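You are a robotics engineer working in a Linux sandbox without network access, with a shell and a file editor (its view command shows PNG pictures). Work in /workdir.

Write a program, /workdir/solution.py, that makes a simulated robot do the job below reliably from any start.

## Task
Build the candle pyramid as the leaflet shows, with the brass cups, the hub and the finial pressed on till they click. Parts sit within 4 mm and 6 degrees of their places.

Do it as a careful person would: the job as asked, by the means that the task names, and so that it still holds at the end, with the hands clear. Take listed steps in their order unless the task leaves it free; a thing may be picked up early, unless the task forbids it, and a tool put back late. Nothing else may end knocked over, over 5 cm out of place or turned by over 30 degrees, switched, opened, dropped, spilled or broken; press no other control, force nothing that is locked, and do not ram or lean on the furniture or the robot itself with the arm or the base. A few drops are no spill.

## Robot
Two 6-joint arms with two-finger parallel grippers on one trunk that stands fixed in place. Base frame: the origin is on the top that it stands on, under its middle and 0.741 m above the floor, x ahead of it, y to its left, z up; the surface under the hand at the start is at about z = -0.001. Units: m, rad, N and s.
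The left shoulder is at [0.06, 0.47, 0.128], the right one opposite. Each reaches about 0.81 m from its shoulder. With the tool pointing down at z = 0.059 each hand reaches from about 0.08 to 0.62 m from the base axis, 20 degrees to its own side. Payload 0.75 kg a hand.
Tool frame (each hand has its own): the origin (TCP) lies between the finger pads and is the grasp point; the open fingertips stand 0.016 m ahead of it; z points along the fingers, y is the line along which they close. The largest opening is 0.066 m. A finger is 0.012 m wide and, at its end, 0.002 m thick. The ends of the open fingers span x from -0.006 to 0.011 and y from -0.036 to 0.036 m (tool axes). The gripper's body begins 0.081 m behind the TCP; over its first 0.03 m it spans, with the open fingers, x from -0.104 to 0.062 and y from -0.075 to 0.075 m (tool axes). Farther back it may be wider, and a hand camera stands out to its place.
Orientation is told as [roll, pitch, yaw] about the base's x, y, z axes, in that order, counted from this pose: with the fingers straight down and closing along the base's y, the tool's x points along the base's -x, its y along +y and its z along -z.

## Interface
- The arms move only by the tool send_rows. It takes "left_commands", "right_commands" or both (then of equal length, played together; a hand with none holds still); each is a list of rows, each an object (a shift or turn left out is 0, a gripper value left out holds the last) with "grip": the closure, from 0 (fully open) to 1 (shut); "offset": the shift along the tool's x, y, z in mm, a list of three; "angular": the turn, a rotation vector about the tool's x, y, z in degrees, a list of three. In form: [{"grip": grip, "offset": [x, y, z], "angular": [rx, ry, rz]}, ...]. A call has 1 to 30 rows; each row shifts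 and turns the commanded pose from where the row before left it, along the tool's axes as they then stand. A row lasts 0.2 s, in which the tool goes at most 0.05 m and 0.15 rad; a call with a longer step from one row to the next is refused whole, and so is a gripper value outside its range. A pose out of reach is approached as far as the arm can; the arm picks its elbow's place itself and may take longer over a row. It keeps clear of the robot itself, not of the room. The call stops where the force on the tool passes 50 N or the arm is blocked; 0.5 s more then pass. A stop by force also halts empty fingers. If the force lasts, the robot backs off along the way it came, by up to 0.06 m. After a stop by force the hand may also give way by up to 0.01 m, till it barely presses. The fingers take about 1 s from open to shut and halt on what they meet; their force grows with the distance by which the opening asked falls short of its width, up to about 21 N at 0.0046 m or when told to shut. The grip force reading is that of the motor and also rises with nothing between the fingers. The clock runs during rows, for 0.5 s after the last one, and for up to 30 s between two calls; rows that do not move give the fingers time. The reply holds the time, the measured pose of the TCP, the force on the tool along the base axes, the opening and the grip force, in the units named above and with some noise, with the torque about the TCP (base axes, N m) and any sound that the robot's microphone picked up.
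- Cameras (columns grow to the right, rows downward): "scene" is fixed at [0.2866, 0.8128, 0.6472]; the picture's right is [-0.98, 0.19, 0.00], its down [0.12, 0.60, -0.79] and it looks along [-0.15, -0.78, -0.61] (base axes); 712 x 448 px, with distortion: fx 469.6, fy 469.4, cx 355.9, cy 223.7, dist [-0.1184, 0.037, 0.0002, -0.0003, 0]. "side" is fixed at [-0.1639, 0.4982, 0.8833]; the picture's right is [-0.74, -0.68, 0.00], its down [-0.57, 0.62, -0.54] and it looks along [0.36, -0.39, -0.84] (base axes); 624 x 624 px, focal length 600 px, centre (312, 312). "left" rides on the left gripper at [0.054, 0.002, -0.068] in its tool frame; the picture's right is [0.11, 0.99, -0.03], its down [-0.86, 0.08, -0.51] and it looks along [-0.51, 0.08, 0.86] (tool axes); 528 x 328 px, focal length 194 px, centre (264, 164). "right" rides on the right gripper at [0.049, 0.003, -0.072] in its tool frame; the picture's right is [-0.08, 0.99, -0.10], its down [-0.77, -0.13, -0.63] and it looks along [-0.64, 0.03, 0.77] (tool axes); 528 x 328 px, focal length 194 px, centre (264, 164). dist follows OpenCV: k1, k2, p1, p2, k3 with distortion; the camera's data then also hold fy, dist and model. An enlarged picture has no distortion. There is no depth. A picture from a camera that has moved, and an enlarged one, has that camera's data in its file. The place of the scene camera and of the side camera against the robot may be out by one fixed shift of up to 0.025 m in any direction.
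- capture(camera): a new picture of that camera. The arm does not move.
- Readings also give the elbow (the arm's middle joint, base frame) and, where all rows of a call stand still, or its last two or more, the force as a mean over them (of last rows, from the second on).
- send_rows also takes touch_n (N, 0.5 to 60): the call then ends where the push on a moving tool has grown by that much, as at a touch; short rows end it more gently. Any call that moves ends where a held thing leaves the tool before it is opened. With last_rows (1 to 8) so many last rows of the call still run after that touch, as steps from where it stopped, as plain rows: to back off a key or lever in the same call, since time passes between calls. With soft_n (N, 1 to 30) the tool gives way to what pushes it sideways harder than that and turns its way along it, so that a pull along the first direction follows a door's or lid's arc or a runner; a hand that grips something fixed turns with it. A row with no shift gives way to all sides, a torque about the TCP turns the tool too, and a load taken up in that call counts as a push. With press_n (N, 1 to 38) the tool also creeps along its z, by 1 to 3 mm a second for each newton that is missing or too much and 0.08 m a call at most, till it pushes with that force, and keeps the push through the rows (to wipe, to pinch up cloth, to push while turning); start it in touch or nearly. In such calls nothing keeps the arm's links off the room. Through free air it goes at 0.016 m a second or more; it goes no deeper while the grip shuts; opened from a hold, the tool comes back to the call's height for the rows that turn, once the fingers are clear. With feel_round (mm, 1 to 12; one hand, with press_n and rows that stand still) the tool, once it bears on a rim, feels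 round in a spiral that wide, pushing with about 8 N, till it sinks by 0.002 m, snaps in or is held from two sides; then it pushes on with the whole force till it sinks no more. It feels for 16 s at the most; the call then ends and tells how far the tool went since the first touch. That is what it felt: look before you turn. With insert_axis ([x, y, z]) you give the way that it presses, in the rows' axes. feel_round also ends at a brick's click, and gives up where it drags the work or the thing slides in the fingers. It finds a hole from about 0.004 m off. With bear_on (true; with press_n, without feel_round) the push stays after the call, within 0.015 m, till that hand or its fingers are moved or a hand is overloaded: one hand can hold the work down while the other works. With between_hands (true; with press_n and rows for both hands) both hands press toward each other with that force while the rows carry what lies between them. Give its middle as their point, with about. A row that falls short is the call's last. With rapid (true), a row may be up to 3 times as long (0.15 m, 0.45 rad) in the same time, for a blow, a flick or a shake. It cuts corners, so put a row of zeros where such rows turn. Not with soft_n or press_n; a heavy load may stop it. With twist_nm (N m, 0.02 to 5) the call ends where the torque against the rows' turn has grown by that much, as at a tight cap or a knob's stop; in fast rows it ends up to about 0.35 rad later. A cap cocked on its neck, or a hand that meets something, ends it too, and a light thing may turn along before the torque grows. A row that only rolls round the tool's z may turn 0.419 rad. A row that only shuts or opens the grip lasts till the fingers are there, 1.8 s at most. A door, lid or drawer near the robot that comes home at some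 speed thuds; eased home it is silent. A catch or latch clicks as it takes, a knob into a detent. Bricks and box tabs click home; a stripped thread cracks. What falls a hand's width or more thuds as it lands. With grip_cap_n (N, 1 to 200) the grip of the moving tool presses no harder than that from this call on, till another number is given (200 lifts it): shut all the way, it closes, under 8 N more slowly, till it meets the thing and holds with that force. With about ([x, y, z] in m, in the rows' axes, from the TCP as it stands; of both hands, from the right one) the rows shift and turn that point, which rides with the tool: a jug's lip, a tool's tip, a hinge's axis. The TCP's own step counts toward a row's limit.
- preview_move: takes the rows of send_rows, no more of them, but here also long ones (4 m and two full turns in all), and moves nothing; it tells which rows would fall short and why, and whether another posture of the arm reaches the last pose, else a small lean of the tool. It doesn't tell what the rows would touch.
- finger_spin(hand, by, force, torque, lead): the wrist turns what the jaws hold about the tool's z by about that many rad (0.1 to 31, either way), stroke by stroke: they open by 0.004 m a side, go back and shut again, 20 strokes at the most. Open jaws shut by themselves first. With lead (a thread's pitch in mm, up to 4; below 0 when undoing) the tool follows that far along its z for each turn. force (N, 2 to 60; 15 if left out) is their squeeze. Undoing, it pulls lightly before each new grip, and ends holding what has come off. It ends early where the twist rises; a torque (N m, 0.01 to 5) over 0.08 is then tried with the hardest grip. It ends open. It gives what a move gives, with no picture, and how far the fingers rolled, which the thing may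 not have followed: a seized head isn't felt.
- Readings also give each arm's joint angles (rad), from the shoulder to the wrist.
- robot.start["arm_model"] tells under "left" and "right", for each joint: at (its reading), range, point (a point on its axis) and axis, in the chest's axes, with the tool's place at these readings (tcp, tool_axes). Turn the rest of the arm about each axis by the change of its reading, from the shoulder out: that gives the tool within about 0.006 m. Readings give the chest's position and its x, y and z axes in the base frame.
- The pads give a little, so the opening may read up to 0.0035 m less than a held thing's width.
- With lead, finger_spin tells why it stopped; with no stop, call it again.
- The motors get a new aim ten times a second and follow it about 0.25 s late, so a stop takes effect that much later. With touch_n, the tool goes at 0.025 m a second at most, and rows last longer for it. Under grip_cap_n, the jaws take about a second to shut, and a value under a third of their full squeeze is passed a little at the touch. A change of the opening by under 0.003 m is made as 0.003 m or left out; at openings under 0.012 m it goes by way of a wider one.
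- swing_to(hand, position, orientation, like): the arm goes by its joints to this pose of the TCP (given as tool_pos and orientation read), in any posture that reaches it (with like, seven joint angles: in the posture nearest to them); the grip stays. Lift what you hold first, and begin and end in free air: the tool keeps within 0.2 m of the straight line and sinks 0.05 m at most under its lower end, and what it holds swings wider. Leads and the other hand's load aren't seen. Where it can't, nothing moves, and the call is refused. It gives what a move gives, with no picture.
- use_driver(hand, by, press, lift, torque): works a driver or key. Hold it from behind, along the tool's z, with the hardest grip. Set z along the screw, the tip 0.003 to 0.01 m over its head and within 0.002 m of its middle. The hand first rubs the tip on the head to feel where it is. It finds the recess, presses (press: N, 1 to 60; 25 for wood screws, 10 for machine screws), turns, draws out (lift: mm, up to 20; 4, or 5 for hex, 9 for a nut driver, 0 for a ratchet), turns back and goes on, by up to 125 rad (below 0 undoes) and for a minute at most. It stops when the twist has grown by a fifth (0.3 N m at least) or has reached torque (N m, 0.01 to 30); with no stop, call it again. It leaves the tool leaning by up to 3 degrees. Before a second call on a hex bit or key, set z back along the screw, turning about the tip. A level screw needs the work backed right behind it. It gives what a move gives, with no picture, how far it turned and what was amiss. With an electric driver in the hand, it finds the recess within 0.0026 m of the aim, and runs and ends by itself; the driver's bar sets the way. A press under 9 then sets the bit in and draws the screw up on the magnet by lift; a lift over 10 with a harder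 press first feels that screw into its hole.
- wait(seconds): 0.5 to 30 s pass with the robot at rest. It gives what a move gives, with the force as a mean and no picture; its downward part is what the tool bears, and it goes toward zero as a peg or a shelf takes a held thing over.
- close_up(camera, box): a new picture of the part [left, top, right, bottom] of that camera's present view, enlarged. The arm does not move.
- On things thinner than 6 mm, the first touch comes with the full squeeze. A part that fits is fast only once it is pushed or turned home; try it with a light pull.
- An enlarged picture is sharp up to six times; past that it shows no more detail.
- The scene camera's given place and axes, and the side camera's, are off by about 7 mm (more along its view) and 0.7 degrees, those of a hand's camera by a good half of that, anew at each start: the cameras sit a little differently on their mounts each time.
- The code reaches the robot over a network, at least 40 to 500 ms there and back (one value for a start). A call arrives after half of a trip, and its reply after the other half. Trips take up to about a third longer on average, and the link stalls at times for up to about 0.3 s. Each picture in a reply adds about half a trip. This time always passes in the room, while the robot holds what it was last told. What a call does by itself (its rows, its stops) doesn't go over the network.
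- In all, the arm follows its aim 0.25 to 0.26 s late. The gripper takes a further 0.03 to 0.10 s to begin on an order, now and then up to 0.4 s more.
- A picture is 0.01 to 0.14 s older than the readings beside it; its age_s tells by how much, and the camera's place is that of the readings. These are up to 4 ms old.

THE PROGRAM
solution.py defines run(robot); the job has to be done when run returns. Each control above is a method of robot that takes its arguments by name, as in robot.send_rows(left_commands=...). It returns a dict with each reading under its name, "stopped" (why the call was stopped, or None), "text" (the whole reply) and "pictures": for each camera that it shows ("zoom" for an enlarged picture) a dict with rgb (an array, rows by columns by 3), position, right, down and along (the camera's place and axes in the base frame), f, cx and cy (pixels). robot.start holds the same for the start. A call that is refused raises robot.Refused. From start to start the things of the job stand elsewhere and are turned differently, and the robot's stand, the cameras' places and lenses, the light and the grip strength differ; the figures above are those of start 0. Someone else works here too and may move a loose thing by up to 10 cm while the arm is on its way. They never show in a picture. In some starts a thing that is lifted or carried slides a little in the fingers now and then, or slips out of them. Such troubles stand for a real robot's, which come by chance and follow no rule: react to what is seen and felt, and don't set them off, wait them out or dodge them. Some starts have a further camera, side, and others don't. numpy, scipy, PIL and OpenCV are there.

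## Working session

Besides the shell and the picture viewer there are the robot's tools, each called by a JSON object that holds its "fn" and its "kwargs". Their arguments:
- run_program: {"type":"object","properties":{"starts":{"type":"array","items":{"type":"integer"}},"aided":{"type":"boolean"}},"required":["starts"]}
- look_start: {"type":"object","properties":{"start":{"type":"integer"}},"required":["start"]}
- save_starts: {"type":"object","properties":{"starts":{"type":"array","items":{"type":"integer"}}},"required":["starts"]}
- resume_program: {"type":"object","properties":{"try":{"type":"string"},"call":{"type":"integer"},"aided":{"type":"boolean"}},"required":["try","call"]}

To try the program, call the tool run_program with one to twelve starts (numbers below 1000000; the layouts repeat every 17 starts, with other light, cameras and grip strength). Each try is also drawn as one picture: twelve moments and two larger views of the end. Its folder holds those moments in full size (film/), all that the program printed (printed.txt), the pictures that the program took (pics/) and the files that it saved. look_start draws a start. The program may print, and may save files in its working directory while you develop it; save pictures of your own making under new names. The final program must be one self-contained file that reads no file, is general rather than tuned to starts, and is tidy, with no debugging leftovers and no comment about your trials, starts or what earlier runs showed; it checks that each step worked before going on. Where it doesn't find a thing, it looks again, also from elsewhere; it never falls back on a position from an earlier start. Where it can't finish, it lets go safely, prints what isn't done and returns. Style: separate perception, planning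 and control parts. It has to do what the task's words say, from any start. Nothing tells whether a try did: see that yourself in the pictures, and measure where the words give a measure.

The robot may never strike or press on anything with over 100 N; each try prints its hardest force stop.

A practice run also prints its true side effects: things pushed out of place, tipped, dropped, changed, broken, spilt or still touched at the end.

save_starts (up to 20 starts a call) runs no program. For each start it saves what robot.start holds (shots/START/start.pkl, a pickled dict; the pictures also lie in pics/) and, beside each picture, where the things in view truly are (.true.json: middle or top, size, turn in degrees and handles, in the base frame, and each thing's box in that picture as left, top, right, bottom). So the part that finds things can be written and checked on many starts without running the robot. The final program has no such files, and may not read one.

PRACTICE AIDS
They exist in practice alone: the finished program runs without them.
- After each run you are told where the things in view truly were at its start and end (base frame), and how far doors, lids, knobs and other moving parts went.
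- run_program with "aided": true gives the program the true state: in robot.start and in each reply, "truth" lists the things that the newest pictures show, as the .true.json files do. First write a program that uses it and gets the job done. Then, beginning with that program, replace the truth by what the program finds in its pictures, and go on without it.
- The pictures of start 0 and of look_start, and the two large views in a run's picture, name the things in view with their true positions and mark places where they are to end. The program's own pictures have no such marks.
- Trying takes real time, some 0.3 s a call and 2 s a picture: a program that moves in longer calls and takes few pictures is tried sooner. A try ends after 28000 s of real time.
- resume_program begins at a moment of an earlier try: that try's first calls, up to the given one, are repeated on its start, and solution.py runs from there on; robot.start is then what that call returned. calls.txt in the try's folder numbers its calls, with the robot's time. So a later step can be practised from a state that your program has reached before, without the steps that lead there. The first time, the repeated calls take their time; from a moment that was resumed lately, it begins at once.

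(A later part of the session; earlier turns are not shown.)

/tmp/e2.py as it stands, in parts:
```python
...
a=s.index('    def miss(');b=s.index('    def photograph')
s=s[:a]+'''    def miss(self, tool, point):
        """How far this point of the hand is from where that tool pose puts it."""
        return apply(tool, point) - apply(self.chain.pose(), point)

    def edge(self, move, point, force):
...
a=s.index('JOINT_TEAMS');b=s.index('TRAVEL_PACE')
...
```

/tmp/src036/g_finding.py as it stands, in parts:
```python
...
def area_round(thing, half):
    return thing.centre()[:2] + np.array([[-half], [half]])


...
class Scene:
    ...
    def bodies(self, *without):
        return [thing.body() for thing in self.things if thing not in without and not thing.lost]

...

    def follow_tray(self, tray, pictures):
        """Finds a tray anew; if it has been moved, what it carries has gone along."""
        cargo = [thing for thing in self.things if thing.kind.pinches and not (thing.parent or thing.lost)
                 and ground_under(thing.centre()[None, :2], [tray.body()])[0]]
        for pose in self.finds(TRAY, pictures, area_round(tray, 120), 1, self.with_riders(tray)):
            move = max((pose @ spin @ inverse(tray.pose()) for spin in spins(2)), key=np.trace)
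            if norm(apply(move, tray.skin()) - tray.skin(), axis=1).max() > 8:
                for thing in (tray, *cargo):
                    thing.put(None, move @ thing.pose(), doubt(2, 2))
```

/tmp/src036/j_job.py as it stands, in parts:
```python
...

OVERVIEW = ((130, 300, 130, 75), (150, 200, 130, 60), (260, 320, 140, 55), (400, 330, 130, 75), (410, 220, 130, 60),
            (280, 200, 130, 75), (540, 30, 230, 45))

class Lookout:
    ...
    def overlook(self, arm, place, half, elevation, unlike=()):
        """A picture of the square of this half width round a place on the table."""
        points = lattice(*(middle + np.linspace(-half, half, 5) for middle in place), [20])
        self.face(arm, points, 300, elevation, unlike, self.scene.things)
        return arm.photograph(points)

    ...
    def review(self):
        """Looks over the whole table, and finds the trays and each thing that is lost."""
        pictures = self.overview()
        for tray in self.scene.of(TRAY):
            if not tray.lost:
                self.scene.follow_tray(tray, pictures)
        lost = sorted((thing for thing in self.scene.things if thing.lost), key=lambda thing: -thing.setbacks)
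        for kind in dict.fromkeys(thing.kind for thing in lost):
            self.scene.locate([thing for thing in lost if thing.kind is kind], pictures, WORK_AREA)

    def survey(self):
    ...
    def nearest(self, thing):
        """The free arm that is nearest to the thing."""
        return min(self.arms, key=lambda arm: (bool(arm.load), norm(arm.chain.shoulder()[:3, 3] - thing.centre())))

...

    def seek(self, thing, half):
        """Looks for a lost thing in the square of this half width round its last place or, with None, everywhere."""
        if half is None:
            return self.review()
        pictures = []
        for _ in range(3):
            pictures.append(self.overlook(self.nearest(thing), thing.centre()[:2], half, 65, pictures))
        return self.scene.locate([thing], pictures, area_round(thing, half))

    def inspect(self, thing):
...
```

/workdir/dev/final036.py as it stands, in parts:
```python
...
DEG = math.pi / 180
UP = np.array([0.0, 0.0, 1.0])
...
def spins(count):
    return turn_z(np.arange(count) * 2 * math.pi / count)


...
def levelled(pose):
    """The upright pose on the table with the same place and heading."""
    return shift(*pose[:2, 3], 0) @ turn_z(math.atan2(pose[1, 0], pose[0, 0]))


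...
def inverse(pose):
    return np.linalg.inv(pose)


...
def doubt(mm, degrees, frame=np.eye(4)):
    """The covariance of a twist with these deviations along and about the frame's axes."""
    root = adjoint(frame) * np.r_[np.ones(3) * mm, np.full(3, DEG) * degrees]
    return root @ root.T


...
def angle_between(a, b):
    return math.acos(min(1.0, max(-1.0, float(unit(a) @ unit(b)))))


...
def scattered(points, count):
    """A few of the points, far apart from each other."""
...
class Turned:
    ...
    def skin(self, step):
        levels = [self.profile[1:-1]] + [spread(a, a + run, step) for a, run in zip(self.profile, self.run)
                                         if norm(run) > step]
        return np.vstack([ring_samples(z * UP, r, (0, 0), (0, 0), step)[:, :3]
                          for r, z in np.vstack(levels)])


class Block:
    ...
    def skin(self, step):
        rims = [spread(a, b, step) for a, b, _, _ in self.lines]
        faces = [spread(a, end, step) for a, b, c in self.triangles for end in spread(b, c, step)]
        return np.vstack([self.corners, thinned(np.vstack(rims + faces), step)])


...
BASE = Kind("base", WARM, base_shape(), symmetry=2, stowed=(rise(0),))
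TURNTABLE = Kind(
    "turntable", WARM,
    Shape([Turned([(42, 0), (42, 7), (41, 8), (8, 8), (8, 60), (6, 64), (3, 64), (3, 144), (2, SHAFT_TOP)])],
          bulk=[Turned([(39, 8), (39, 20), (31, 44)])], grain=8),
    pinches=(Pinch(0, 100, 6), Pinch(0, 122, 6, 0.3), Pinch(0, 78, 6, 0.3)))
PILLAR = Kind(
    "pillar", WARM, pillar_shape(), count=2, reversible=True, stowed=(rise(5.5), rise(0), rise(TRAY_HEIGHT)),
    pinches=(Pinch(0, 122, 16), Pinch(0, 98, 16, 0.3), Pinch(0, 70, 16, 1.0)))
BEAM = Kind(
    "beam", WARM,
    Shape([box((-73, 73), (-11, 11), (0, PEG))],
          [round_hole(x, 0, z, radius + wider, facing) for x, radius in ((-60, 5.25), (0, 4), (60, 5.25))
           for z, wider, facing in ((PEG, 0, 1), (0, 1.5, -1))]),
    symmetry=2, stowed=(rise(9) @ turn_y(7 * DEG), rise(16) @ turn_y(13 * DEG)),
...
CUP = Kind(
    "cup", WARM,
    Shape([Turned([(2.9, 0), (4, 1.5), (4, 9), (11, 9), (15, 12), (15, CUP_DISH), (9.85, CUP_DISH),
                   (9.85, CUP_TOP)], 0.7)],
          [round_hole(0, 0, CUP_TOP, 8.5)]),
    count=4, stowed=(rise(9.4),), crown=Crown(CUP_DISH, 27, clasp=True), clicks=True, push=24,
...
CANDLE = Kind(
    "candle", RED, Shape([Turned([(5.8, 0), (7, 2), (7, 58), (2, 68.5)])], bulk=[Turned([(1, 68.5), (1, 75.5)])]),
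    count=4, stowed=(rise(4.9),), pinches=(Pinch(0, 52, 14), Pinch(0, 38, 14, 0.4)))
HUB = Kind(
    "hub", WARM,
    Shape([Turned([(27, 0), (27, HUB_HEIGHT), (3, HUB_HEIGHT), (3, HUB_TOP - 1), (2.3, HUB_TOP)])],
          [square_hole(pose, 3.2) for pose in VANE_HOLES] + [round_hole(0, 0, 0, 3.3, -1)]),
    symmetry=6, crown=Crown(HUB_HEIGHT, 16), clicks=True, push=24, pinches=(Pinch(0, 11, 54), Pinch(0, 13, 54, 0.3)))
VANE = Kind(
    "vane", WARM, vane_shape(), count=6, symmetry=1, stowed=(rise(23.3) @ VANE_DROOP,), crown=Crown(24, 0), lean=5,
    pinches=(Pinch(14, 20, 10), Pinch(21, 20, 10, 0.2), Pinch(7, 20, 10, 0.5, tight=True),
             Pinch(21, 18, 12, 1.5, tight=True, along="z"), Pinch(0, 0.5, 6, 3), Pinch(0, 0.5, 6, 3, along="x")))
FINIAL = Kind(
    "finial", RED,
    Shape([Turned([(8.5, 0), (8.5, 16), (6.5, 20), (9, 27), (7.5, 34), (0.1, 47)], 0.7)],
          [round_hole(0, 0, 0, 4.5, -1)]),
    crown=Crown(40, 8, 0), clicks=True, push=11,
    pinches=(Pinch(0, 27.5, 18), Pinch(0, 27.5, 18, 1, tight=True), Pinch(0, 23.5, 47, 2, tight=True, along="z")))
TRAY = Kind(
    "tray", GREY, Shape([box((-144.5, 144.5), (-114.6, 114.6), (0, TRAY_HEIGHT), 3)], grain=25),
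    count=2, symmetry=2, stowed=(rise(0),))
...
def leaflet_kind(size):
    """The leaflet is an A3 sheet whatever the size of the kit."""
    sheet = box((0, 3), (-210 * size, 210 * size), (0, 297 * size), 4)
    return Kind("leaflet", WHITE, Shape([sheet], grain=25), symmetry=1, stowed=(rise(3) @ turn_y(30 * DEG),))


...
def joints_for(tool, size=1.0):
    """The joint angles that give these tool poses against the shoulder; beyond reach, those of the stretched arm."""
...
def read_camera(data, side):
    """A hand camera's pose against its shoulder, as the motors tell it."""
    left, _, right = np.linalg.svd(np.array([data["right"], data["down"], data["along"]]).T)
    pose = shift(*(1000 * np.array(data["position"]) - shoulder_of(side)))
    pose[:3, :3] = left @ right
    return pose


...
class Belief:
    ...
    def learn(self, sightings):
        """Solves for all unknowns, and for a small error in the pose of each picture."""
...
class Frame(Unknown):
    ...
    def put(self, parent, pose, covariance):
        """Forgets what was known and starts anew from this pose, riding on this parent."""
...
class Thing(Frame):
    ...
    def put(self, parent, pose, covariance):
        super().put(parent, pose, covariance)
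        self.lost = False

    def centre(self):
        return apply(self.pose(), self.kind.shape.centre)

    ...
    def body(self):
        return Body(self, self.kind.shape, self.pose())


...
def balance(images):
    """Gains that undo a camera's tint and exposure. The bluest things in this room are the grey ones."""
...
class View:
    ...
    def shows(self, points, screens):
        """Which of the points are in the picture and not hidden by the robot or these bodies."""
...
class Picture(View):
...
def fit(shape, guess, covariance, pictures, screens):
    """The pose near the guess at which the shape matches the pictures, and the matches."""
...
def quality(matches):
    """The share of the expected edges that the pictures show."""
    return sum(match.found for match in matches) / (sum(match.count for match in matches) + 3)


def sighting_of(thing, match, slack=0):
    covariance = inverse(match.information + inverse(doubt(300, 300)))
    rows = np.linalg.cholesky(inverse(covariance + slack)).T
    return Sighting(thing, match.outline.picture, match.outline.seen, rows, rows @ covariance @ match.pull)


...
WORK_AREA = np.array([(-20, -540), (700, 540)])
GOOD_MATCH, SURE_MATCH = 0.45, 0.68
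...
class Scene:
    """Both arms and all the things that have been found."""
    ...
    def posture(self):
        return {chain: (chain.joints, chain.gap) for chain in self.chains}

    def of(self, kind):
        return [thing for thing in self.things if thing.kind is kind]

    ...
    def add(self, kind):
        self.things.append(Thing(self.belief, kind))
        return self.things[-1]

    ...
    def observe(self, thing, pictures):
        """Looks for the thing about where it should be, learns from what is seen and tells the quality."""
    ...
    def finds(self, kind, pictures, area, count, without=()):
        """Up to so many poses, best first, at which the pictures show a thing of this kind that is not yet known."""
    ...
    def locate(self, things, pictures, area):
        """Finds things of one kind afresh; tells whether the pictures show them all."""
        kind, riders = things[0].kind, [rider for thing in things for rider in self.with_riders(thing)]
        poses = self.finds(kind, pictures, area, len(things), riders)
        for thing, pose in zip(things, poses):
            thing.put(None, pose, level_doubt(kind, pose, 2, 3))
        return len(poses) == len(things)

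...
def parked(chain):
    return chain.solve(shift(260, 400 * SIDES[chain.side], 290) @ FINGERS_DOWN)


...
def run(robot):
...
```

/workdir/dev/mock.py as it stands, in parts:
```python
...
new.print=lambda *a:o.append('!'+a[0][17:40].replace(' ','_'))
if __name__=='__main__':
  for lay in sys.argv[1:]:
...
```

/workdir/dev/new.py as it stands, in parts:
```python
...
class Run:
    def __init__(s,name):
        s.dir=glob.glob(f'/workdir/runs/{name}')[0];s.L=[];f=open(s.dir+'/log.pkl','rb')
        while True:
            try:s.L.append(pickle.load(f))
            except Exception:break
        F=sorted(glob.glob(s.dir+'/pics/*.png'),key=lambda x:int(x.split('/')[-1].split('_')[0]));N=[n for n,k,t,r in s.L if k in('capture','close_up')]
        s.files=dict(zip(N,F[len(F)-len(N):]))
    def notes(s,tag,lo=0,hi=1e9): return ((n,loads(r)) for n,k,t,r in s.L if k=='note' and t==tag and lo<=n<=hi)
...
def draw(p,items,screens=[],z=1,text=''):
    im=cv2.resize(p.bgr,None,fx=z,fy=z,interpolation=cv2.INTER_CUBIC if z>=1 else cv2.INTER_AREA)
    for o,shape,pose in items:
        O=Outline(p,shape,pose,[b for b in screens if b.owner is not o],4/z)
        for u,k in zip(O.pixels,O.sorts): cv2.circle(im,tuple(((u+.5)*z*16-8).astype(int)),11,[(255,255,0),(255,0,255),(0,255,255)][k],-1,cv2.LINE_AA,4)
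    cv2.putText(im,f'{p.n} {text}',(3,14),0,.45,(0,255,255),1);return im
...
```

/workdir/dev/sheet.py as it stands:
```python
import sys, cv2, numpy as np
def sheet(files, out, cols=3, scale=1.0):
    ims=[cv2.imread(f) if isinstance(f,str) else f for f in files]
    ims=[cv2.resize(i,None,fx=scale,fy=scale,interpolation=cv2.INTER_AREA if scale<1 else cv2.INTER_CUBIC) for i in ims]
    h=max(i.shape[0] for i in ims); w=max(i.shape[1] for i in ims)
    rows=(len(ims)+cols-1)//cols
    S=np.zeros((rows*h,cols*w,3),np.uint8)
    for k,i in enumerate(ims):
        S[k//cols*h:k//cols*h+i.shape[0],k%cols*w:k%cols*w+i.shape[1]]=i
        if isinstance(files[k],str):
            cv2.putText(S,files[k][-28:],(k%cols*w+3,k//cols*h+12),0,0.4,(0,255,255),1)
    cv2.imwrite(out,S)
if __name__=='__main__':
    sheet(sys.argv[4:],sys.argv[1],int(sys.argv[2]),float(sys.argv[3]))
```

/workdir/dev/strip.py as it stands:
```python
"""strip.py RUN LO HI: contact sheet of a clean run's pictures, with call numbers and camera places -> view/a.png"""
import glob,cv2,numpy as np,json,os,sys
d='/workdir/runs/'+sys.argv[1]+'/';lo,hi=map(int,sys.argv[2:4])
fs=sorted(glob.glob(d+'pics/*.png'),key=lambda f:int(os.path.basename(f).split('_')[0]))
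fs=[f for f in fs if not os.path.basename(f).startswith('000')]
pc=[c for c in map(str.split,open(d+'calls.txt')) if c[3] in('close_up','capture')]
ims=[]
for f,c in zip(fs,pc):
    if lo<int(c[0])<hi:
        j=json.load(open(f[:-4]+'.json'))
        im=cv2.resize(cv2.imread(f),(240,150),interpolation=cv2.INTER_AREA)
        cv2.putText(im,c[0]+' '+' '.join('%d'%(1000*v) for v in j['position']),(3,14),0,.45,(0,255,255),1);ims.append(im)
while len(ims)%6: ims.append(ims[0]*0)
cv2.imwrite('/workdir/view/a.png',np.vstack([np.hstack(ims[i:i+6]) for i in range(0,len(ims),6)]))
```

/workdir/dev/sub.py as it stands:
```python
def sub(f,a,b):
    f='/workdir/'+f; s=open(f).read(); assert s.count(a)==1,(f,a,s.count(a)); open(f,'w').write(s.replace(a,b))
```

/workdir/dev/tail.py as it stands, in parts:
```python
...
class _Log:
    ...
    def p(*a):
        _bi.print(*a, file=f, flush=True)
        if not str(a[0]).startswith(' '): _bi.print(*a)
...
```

View /workdir/view/a.png

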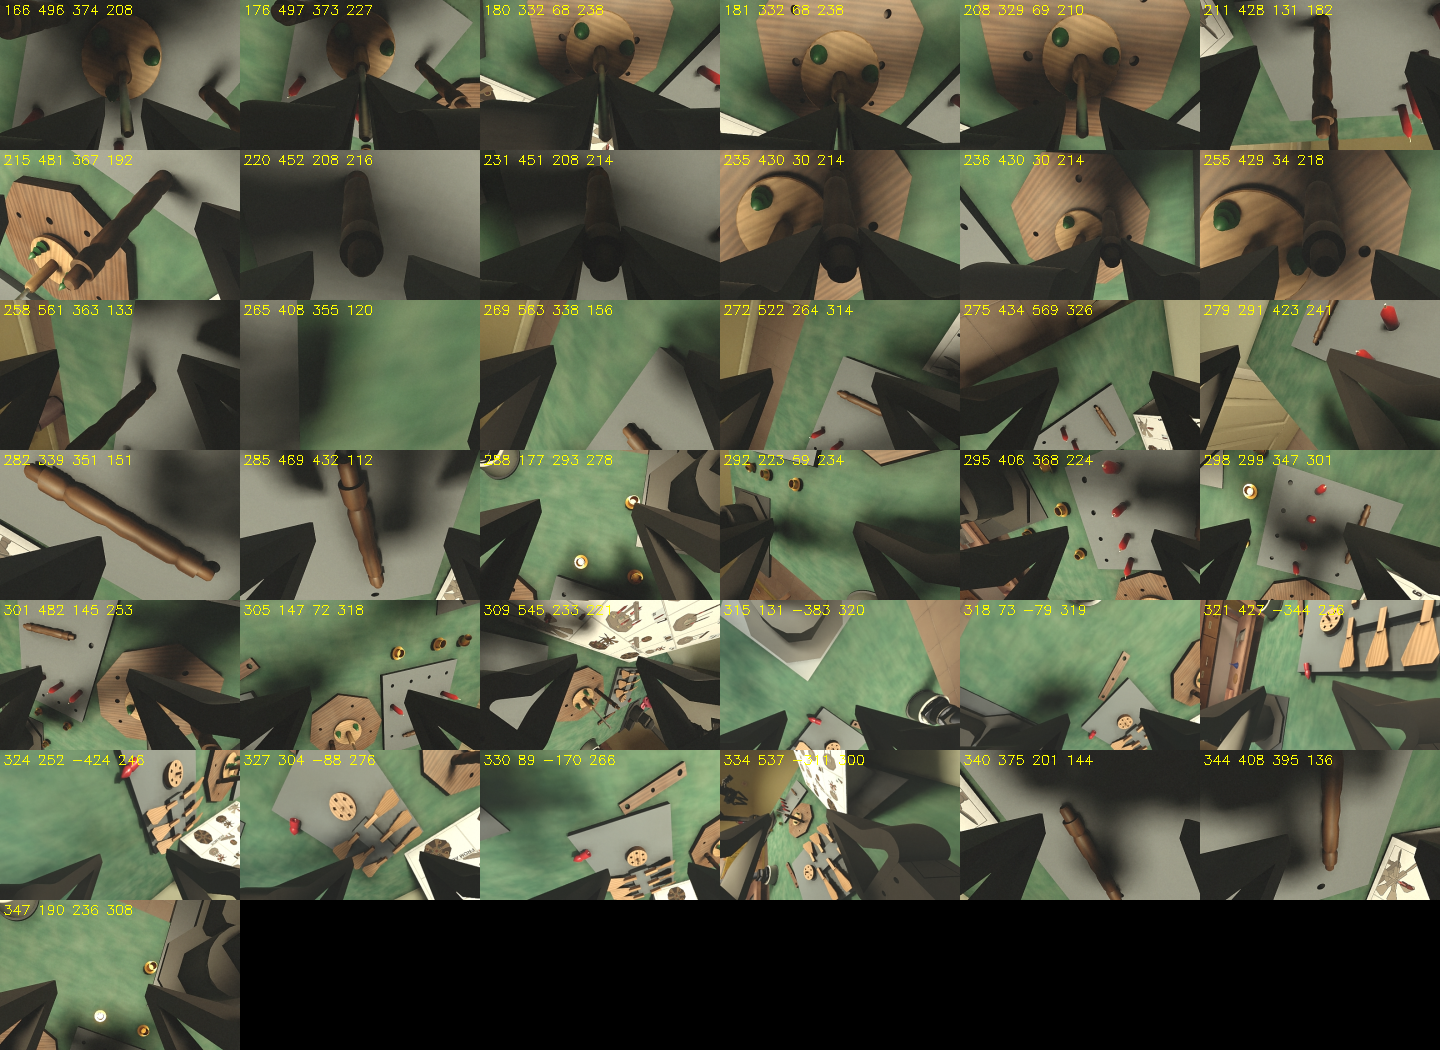

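{"fn": "save_starts", "kwargs": {"starts": [89,108,68,82,81]}}

```text
shots/89: start.pkl, pics/000_scene.true.json, pics/000_right.true.json, pics/000_left.true.json, pics/000_side.true.json
shots/108: start.pkl, pics/000_scene.true.json, pics/000_right.true.json, pics/000_left.true.json, pics/000_side.true.json
shots/68: start.pkl, pics/000_scene.true.json, pics/000_right.true.json, pics/000_left.true.json, pics/000_side.true.json
shots/82: start.pkl, pics/000_scene.true.json, pics/000_right.true.json, pics/000_left.true.json, pics/000_side.true.json
shots/81: start.pkl, pics/000_scene.true.json, pics/000_right.true.json, pics/000_left.true.json, pics/000_side.true.json
```

```bash
cd /workdir/dev; cat > off.py <<'E'
"""offline calibration of a clean run from its pictures (needs shots/START/start.pkl): load(run) -> scene, overview pictures"""
from new import *
import json
def load(run):
    d='/workdir/runs/'+run+'/';cache='/tmp/off_'+run+'.pkl'
    start=pickle.load(open('/workdir/shots/%s/start.pkl'%run.split('start')[1],'rb'))
    fs=sorted(glob.glob(d+'pics/*.png'),key=lambda f:int(os.path.basename(f).split('_')[0]));fs=[f for f in fs if '/000_' not in f]
    S=Scene(start);base=S.add(BASE)
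    def pic(i,c):
        j=json.load(open(fs[i][:-4]+'.json'));bgr=cv2.imread(fs[i]);j['rgb']=bgr[...,::-1]
        for o in S.chains:o.joints=parked(o)
        c.joints=joints_for(read_camera(j,c.side)@inverse(c.bracket));p=Picture(c,S.posture(),j);p.n=i;p.bgr=bgr;return p
    l,r=S.chains
    pose,=S.finds(BASE,[pic(0,l)],WORK_AREA,1);close=pic(1,l)
    pose,m=max((fit(BASE.shape,pose@s,doubt(3,2),[close],[]) for s in spins(8)[:4]),key=lambda x:quality(x[1]))
    base.put(None,levelled(pose),doubt((50,50,.05),(.02,.02,20)));S.belief.learn([sighting_of(base,x) for x in m]);i=2
    for c in (l,r):
        good=0
        while good<11: good+=S.observe(base,[pic(i,c)])>GOOD_MATCH;i+=1
    P=[pic(i+k,(l,r)[k//7]) for k in range(14)]
    l.gain=balance([p.raw for p in P[:7]]);r.gain=balance([p.raw for p in P[7:]])
    return S,P
if __name__=='__main__':
    S,P=load(sys.argv[1]);k=S.chains[0].size
    for kind in (leaflet_kind(k),TRAY,TURNTABLE,VANE,HUB,BEAM,PILLAR,CANDLE,FINIAL,CUP):
        T=[S.add(kind) for _ in range(kind.count)];S.locate(T,P,WORK_AREA)
        for t in T:
            if kind in (PILLAR,TURNTABLE): print(kind.name,(t.centre()/k).round(),round(angle_between(t.pose()[:3,2],UP)/DEG))
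    ims=[draw(p,[t.body() for t in S.of(PILLAR)],z=.75) for p in P[:8]]
    cv2.imwrite('/workdir/view/a.png',np.vstack([np.hstack(ims[:4]),np.hstack(ims[4:])]))
E
time python off.py 036_start89
```

```text
turntable [454. 354.  81.] 0
pillar [453. 256.  67.] 0
pillar [ 0.  0. 64.] 0
real	0m25.606s
user	0m28.371s
sys	0m1.159s
```

View /workdir/view/a.png

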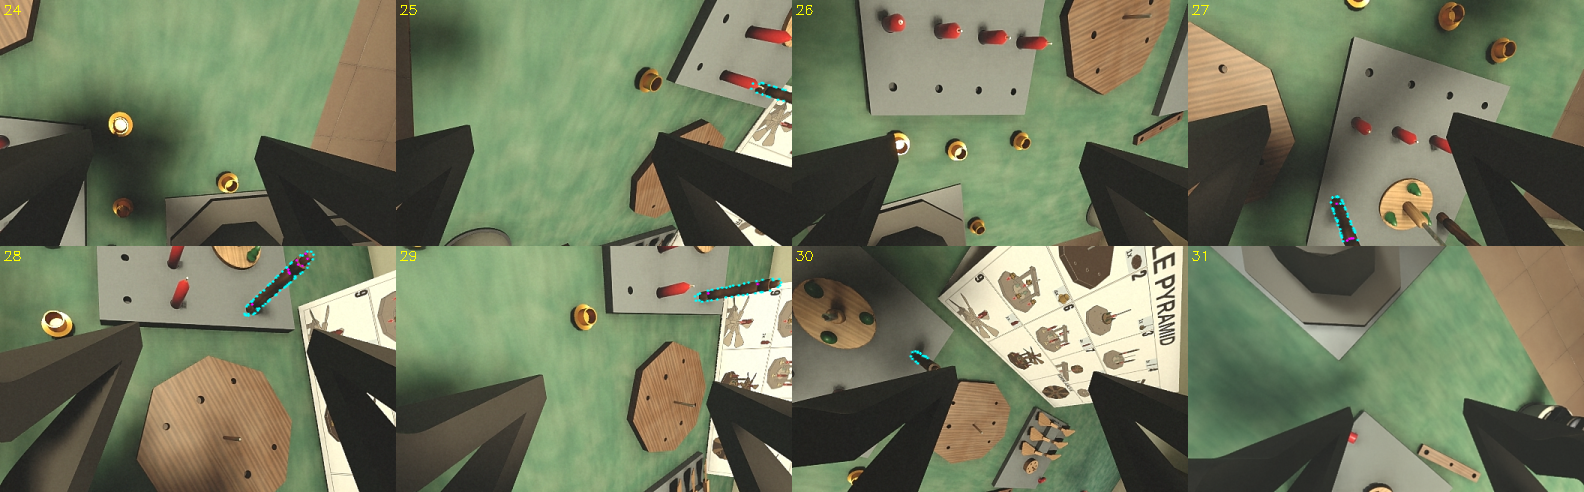

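```bash
cd /workdir; python - <<'E'
import sys;sys.path.insert(0,'dev')
from sub import sub
sub('src/j_job.py','''(400, 330, 130, 75), (410, 220, 130, 60),
            (280, 200, 130, 75), (540, 30, 230, 45))''','''(400, 330, 130, 75), (450, 390, 130, 55),
            (410, 220, 130, 60), (280, 200, 130, 75), (540, 30, 230, 45))''')
sub('src/j_job.py','''            self.scene.locate([thing for thing in lost if thing.kind is kind], pictures, WORK_AREA)
''','''            self.find([thing for thing in lost if thing.kind is kind], pictures, WORK_AREA)

    def find(self, things, pictures, area):
        """Finds lost things of one kind. One view can mislead, so a part that is only glimpsed gets more pictures."""
        self.scene.locate(things, pictures, area)
        for _ in range(3):
            glimpsed = [thing for thing in things if self.scene.only_glimpsed(thing, pictures)]
            if not glimpsed:
                return
            pictures += self.far_looks(glimpsed[0], 130)
            for thing in things:
                thing.lost = True
            self.scene.locate(things, pictures, area)
''')
sub('src/j_job.py','''    def seek(self, thing, half):
        """Looks for a lost thing in the square of this half width round its last place or, with None, everywhere."""
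        if half is None:
            return self.review()
        pictures = []
        for _ in range(3):
            pictures.append(self.overlook(self.nearest(thing), thing.centre()[:2], half, 65, pictures))
        return self.scene.locate([thing], pictures, area_round(thing, half))
''','''    def far_looks(self, thing, half):
        pictures = []
        for _ in range(3):
            pictures.append(self.overlook(self.nearest(thing), thing.centre()[:2], half, 65, pictures))
        return pictures

    def seek(self, thing, half):
        """Looks for a lost thing in the square of this half width round its last place or, with None, everywhere."""
        if half is None:
            self.review()
        else:
            self.find([thing], self.far_looks(thing, half), area_round(thing, half))
''')
sub('src/g_finding.py','''    def follow_tray(self, tray, pictures):''','''    def only_glimpsed(self, thing, pictures):
        """Whether this is a part that was found although no two of the pictures show half of it."""
        if thing.lost or not thing.kind.pinches:
            return False
        points, screens = scattered(thing.skin(), 40), self.bodies(thing)
        return sum(picture.shows(points, screens).mean() > 0.5 for picture in pictures) < 2

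    def follow_tray(self, tray, pictures):''')
E
./mk.sh final; cd dev; cat > t23.py <<'E'
from new import *
for d in sorted(glob.glob('/workdir/runs/02[78]_*')):
    R=Run(d.split('/')[-1])
    try: _,L=next(R.notes('survey'));_,(L0,P)=next(R.notes('overview'))
    except StopIteration: continue
    S=L.scene;print(d[-2:],[t.kind.name for t in S.things if S.only_glimpsed(t,P)],end='; ')
E
python t23.py
```

```text
2348 solution.py
34 []; 43 ['turntable']; 44 ['pillar']; 49 ['pillar']; 50 []; 52 []; 53 []; 55 ['turntable', 'pillar']; 57 []; 59 []; 63 ['vane']; 65 ['beam']; 51 []; 54 []; 58 []; 61 []; 62 []; 64 []; 67 []; 72 ['pillar']; 74 []; 76 []; 84 []; 
```

```bash
cd /workdir; python dev/strip.py 036_start81 215 400; sed -i 's/x/x/' dev/strip.py; python - <<'E'
import cv2
im=cv2.imread('/workdir/view/a.png');print(im.shape)
E
```

```text
(1350, 1440, 3)
```

View /workdir/view/a.png

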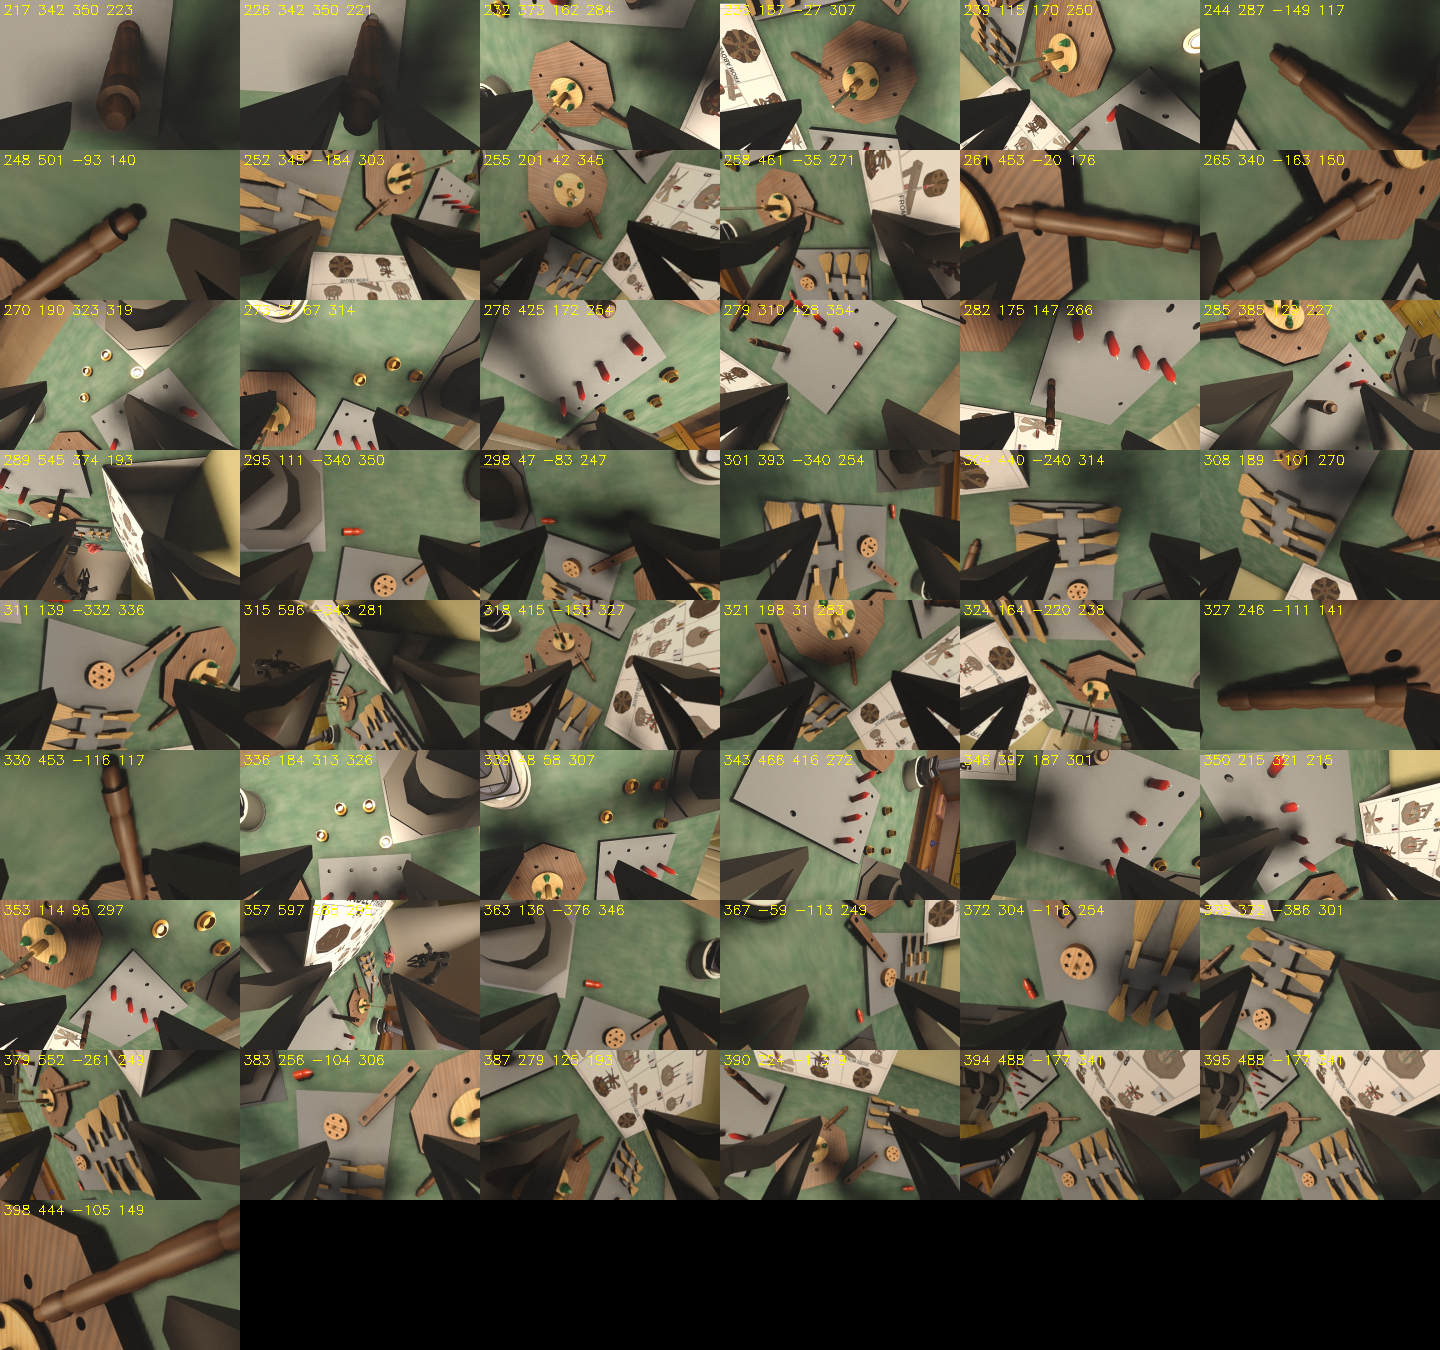

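```bash
cd /workdir && ls && cat mk.sh && wc -l src/*.py solution.py && awk 'length>120' solution.py | wc -l && diff <(cat dev/final036.py) solution.py
```

```text
dev
mk.sh
pics
runs
shots
solution.py
src
start0
view
#!/bin/bash
# mk.sh final | mk.sh [extra dev files]
cd /workdir
if [ "$1" = final ]; then cat src/*.py > solution.py; else cat src/*.py dev/tail.py $(ls dev/tail2.py 2>/dev/null) "$@" > solution.py; fi
python -c "import ast;ast.parse(open('solution.py').read())"; wc -l solution.py
   159 src/a_geometry.py
   173 src/b_solids.py
   158 src/c_kit.py
    92 src/d_body.py
   199 src/e_belief.py
   221 src/f_pictures.py
   272 src/g_finding.py
   407 src/h_planning.py
   175 src/i_control.py
   187 src/j_job.py
   305 src/k_build.py
  2348 solution.py
  4696 total
0
1258a1259,1265
>     def only_glimpsed(self, thing, pictures):
>         """Whether this is a part that was found although no two of the pictures show half of it."""
>         if thing.lost or not thing.kind.pinches:
>             return False
>         points, screens = scattered(thing.skin(), 40), self.bodies(thing)
>         return sum(picture.shows(points, screens).mean() > 0.5 for picture in pictures) < 2
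> 
1856,1857c1863,1864
< OVERVIEW = ((130, 300, 130, 75), (150, 200, 130, 60), (260, 320, 140, 55), (400, 330, 130, 75), (410, 220, 130, 60),
<             (280, 200, 130, 75), (540, 30, 230, 45))
---
> OVERVIEW = ((130, 300, 130, 75), (150, 200, 130, 60), (260, 320, 140, 55), (400, 330, 130, 75), (450, 390, 130, 55),
>             (410, 220, 130, 60), (280, 200, 130, 75), (540, 30, 230, 45))
1946c1953,1965
<             self.scene.locate([thing for thing in lost if thing.kind is kind], pictures, WORK_AREA)
---
>             self.find([thing for thing in lost if thing.kind is kind], pictures, WORK_AREA)
> 
>     def find(self, things, pictures, area):
>         """Finds lost things of one kind. One view can mislead, so a part that is only glimpsed gets more pictures."""
>         self.scene.locate(things, pictures, area)
>         for _ in range(3):
>             glimpsed = [thing for thing in things if self.scene.only_glimpsed(thing, pictures)]
>             if not glimpsed:
>                 return
>             pictures += self.far_looks(glimpsed[0], 130)
>             for thing in things:
>                 thing.lost = True
>             self.scene.locate(things, pictures, area)
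1983,1986c2002
<     def seek(self, thing, half):
<         """Looks for a lost thing in the square of this half width round its last place or, with None, everywhere."""
<         if half is None:
<             return self.review()
---
>     def far_looks(self, thing, half):
1990c2006,2013
<         return self.scene.locate([thing], pictures, area_round(thing, half))
---
>         return pictures
> 
>     def seek(self, thing, half):
>         """Looks for a lost thing in the square of this half width round its last place or, with None, everywhere."""
>         if half is None:
>             self.review()
>         else:
>             self.find([thing], self.far_looks(thing, half), area_round(thing, half))
```

```bash
cd /workdir && cat src/c_kit.py
```

```text
# ======================================================================================
# The kit. A part's frame lies at the end that goes into its seat, with z up as built.
# ======================================================================================

WARM, RED, GREY, WHITE = range(4)
ROUND = 24
TRAY_HEIGHT = 17.5
BASE_HEIGHT, PIN_TOP, SHAFT_TOP, PILLAR_TOP, PEG = 16, 64, 145, 139, 12
HUB_HEIGHT, HUB_TOP, CUP_DISH, CUP_TOP = 18, 36, 13, 27
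PILLAR_HOLES = [(-60, 0), (60, 0)]
CUP_HOLES = list(itertools.product((-56.2, 56.2), repeat=2))
VANE_HOLES = spins(6) @ shift(18, 0, HUB_HEIGHT)
VANE_DROOP = rise(PEG / 2) @ turn_y(3.4 * DEG) @ rise(-PEG / 2)

# Where the fingers take a part, and along which of its axes. A tight pinch needs less room but a surer aim.
Pinch = namedtuple("Pinch", "x z width cost tight along", defaults=[0.0, False, "y"])
PINCH_TURNS = {"x": turn_z(90 * DEG), "y": np.eye(4), "z": turn_x(90 * DEG)}
# Where the fingertips, this far apart, press a part home; when they lean, they touch so far along their edges.
# A part that would cock under the load is clasped as well.
Crown = namedtuple("Crown", "z gap edge clasp", defaults=[6, False])


@dataclass(eq=False)
class Kind:
    """One sort of thing.

    `push` is how hard it may be pushed home while pinched, `lean` by how many degrees it may lean in its seat.
    """
    name: str
    colour: int
    shape: Shape
    count: int = 1
    symmetry: int = ROUND
    pinches: tuple = ()
    stowed: tuple = ()
    reversible: bool = False
    crown: Crown = None
    clicks: bool = False
    push: float = 9
    lean: float = 3

    @cached_property
    def filling(self):
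        """Points all through the solids."""
        points = self.shape.centre + self.shape.extent * np.random.default_rng(0).uniform(-1, 1, (100000, 3))
        return points[np.any([solid.distance(points) < 0 for solid in self.shape.solids], 0)][:8000]

    @cached_property
    def rests(self):
        """The poses in which it stays put on level ground, even if tipped a little."""
        skin = self.shape.skin - self.filling.mean(0)
        faces, wobbles = ConvexHull(skin).equations, (spins(12) @ turn_y(12 * DEG))[:, :3, 2]
        found = []
        for down, height in zip(faces[:, :3], -faces[:, 3]):
            stands = (faces @ np.r_[height * down, 1]).max() < 1e-6
            if stands and (skin @ apply(turn_onto(UP, down), wobbles).T).max(0).min() > height:
                if self.symmetry > 2:
                    down = np.array([math.hypot(*down[:2]), 0, down[2]])
                if all(angle_between(down, other) > 12 * DEG for other in found):
                    found.append(down)
        return [self.grounded(turn_onto(down, -UP)) for down in found]

    def grounded(self, pose):
        return rise(-apply(pose, self.shape.skin)[:, 2].min()) @ pose

    @cached_property
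    def poses(self):
        """The ways it may be met with, short of a shift and turn on the table."""
        loose = [rise(ground) @ rest for rest in self.rests for ground in (0, TRAY_HEIGHT)] if self.pinches else []
        return [*self.stowed, *loose]


def vane_shape():
    peg = Block([(x * half, y * half, z) for half, z in ((2, 0), (3, 1.5), (3, PEG)) for x in (-1, 1) for y in (-1, 1)])
    blade = np.array([(x, y * half, z) for x, half in ((30, 8), (80, 21), (92.2, 16))
                      for y in (-1, 1) for z in (-1, 1)])
    return Shape([peg, box((-4.7, 34), (-4.9, 4.9), (PEG, 24)), Block(apply(rise(18.5) @ turn_x(28 * DEG), blade))])


def pillar_shape():
    half = [(3.7, 0), (5, 2), (5, PEG), (8, PEG), (8, 24), (6.2, 28.5), (8, 33), (8, 51), (7, 59)]
    return Shape([Turned([*half, (8, PILLAR_TOP / 2), *[(r, PILLAR_TOP - z) for r, z in half[::-1]]])])


def base_shape():
    corners = apply(spins(8) @ turn_z(22.5 * DEG), np.array([(113.65, 0, 0), (113.65, 0, BASE_HEIGHT)]))
    holes = [round_hole(*at, BASE_HEIGHT, 5.3) for at in PILLAR_HOLES]
    holes += [round_hole(*at, BASE_HEIGHT, 4.3) for at in CUP_HOLES]
    pin = Turned([(2.5, BASE_HEIGHT), (2.5, PIN_TOP - 1), (1.5, PIN_TOP)])
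    return Shape([Block(corners.reshape(-1, 3), 1.5), pin], holes, grain=12)


BASE = Kind("base", WARM, base_shape(), symmetry=2, stowed=(rise(0),))
TURNTABLE = Kind(
    "turntable", WARM,
    Shape([Turned([(42, 0), (42, 7), (41, 8), (8, 8), (8, 60), (6, 64), (3, 64), (3, 144), (2, SHAFT_TOP)])],
          bulk=[Turned([(39, 8), (39, 20), (31, 44)])], grain=8),
    pinches=(Pinch(0, 100, 6), Pinch(0, 122, 6, 0.3), Pinch(0, 78, 6, 0.3)))
PILLAR = Kind(
    "pillar", WARM, pillar_shape(), count=2, reversible=True, stowed=(rise(5.5), rise(0), rise(TRAY_HEIGHT)),
    pinches=(Pinch(0, 122, 16), Pinch(0, 98, 16, 0.3), Pinch(0, 70, 16, 1.0)))
BEAM = Kind(
    "beam", WARM,
    Shape([box((-73, 73), (-11, 11), (0, PEG))],
          [round_hole(x, 0, z, radius + wider, facing) for x, radius in ((-60, 5.25), (0, 4), (60, 5.25))
           for z, wider, facing in ((PEG, 0, 1), (0, 1.5, -1))]),
    symmetry=2, stowed=(rise(9) @ turn_y(7 * DEG), rise(16) @ turn_y(13 * DEG)),
    pinches=(Pinch(0, 8.5, 22), Pinch(22, 8.5, 22, 0.6), Pinch(-22, 8.5, 22, 0.6)))
CUP = Kind(
    "cup", WARM,
    Shape([Turned([(2.9, 0), (4, 1.5), (4, 9), (11, 9), (15, 12), (15, CUP_DISH), (9.85, CUP_DISH),
                   (9.85, CUP_TOP)], 0.7)],
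          [round_hole(0, 0, CUP_TOP, 8.5)]),
    count=4, stowed=(rise(9.4),), crown=Crown(CUP_DISH, 27, clasp=True), clicks=True, push=24,
    pinches=(Pinch(0, 23, 19.7), Pinch(0, 23.5, 19.7, 0.6, tight=True), Pinch(0, 12.5, 30, 1.2, tight=True)))
CANDLE = Kind(
    "candle", RED, Shape([Turned([(5.8, 0), (7, 2), (7, 58), (2, 68.5)])], bulk=[Turned([(1, 68.5), (1, 75.5)])]),
    count=4, stowed=(rise(4.9),), pinches=(Pinch(0, 52, 14), Pinch(0, 38, 14, 0.4)))
HUB = Kind(
    "hub", WARM,
    Shape([Turned([(27, 0), (27, HUB_HEIGHT), (3, HUB_HEIGHT), (3, HUB_TOP - 1), (2.3, HUB_TOP)])],
          [square_hole(pose, 3.2) for pose in VANE_HOLES] + [round_hole(0, 0, 0, 3.3, -1)]),
    symmetry=6, crown=Crown(HUB_HEIGHT, 16), clicks=True, push=24, pinches=(Pinch(0, 11, 54), Pinch(0, 13, 54, 0.3)))
VANE = Kind(
    "vane", WARM, vane_shape(), count=6, symmetry=1, stowed=(rise(23.3) @ VANE_DROOP,), crown=Crown(24, 0), lean=5,
    pinches=(Pinch(14, 20, 10), Pinch(21, 20, 10, 0.2), Pinch(7, 20, 10, 0.5, tight=True),
             Pinch(21, 18, 12, 1.5, tight=True, along="z"), Pinch(0, 0.5, 6, 3), Pinch(0, 0.5, 6, 3, along="x")))
FINIAL = Kind(
    "finial", RED,
    Shape([Turned([(8.5, 0), (8.5, 16), (6.5, 20), (9, 27), (7.5, 34), (0.1, 47)], 0.7)],
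          [round_hole(0, 0, 0, 4.5, -1)]),
    crown=Crown(40, 8, 0), clicks=True, push=11,
    pinches=(Pinch(0, 27.5, 18), Pinch(0, 27.5, 18, 1, tight=True), Pinch(0, 23.5, 47, 2, tight=True, along="z")))
TRAY = Kind(
    "tray", GREY, Shape([box((-144.5, 144.5), (-114.6, 114.6), (0, TRAY_HEIGHT), 3)], grain=25),
    count=2, symmetry=2, stowed=(rise(0),))
RACK = Kind("vane rack", None, Shape([box((3, 133), (-27, 27), (TRAY_HEIGHT, 34), 3)], grain=25))
ROTOR_SWEEP = Shape([Turned([(111, 8), (111, 34)], 20)], grain=35)

# The steps of the leaflet: which parts go where on which host, and how deep they slide in.
Step = namedtuple("Step", "kind host places depth")
STEPS = (
    Step(TURNTABLE, BASE, [rise(21.6)], PIN_TOP - 21.6),
    Step(PILLAR, BASE, [shift(*at, BASE_HEIGHT - PEG) for at in PILLAR_HOLES], PEG),
    Step(BEAM, BASE, [rise(BASE_HEIGHT + PILLAR_TOP - 2 * PEG)], 35.6),
    Step(CUP, BASE, [shift(*at, BASE_HEIGHT - 9) for at in CUP_HOLES], 9),
    Step(CANDLE, CUP, [rise(CUP_DISH)], CUP_TOP - CUP_DISH),
    Step(HUB, TURNTABLE, [rise(SHAFT_TOP - 14)], 14),
    Step(VANE, HUB, VANE_HOLES @ rise(-PEG), PEG),
    Step(FINIAL, HUB, [rise(HUB_HEIGHT)], HUB_TOP - HUB_HEIGHT))


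def leaflet_kind(size):
    """The leaflet is an A3 sheet whatever the size of the kit."""
    sheet = box((0, 3), (-210 * size, 210 * size), (0, 297 * size), 4)
    return Kind("leaflet", WHITE, Shape([sheet], grain=25), symmetry=1, stowed=(rise(3) @ turn_y(30 * DEG),))
```

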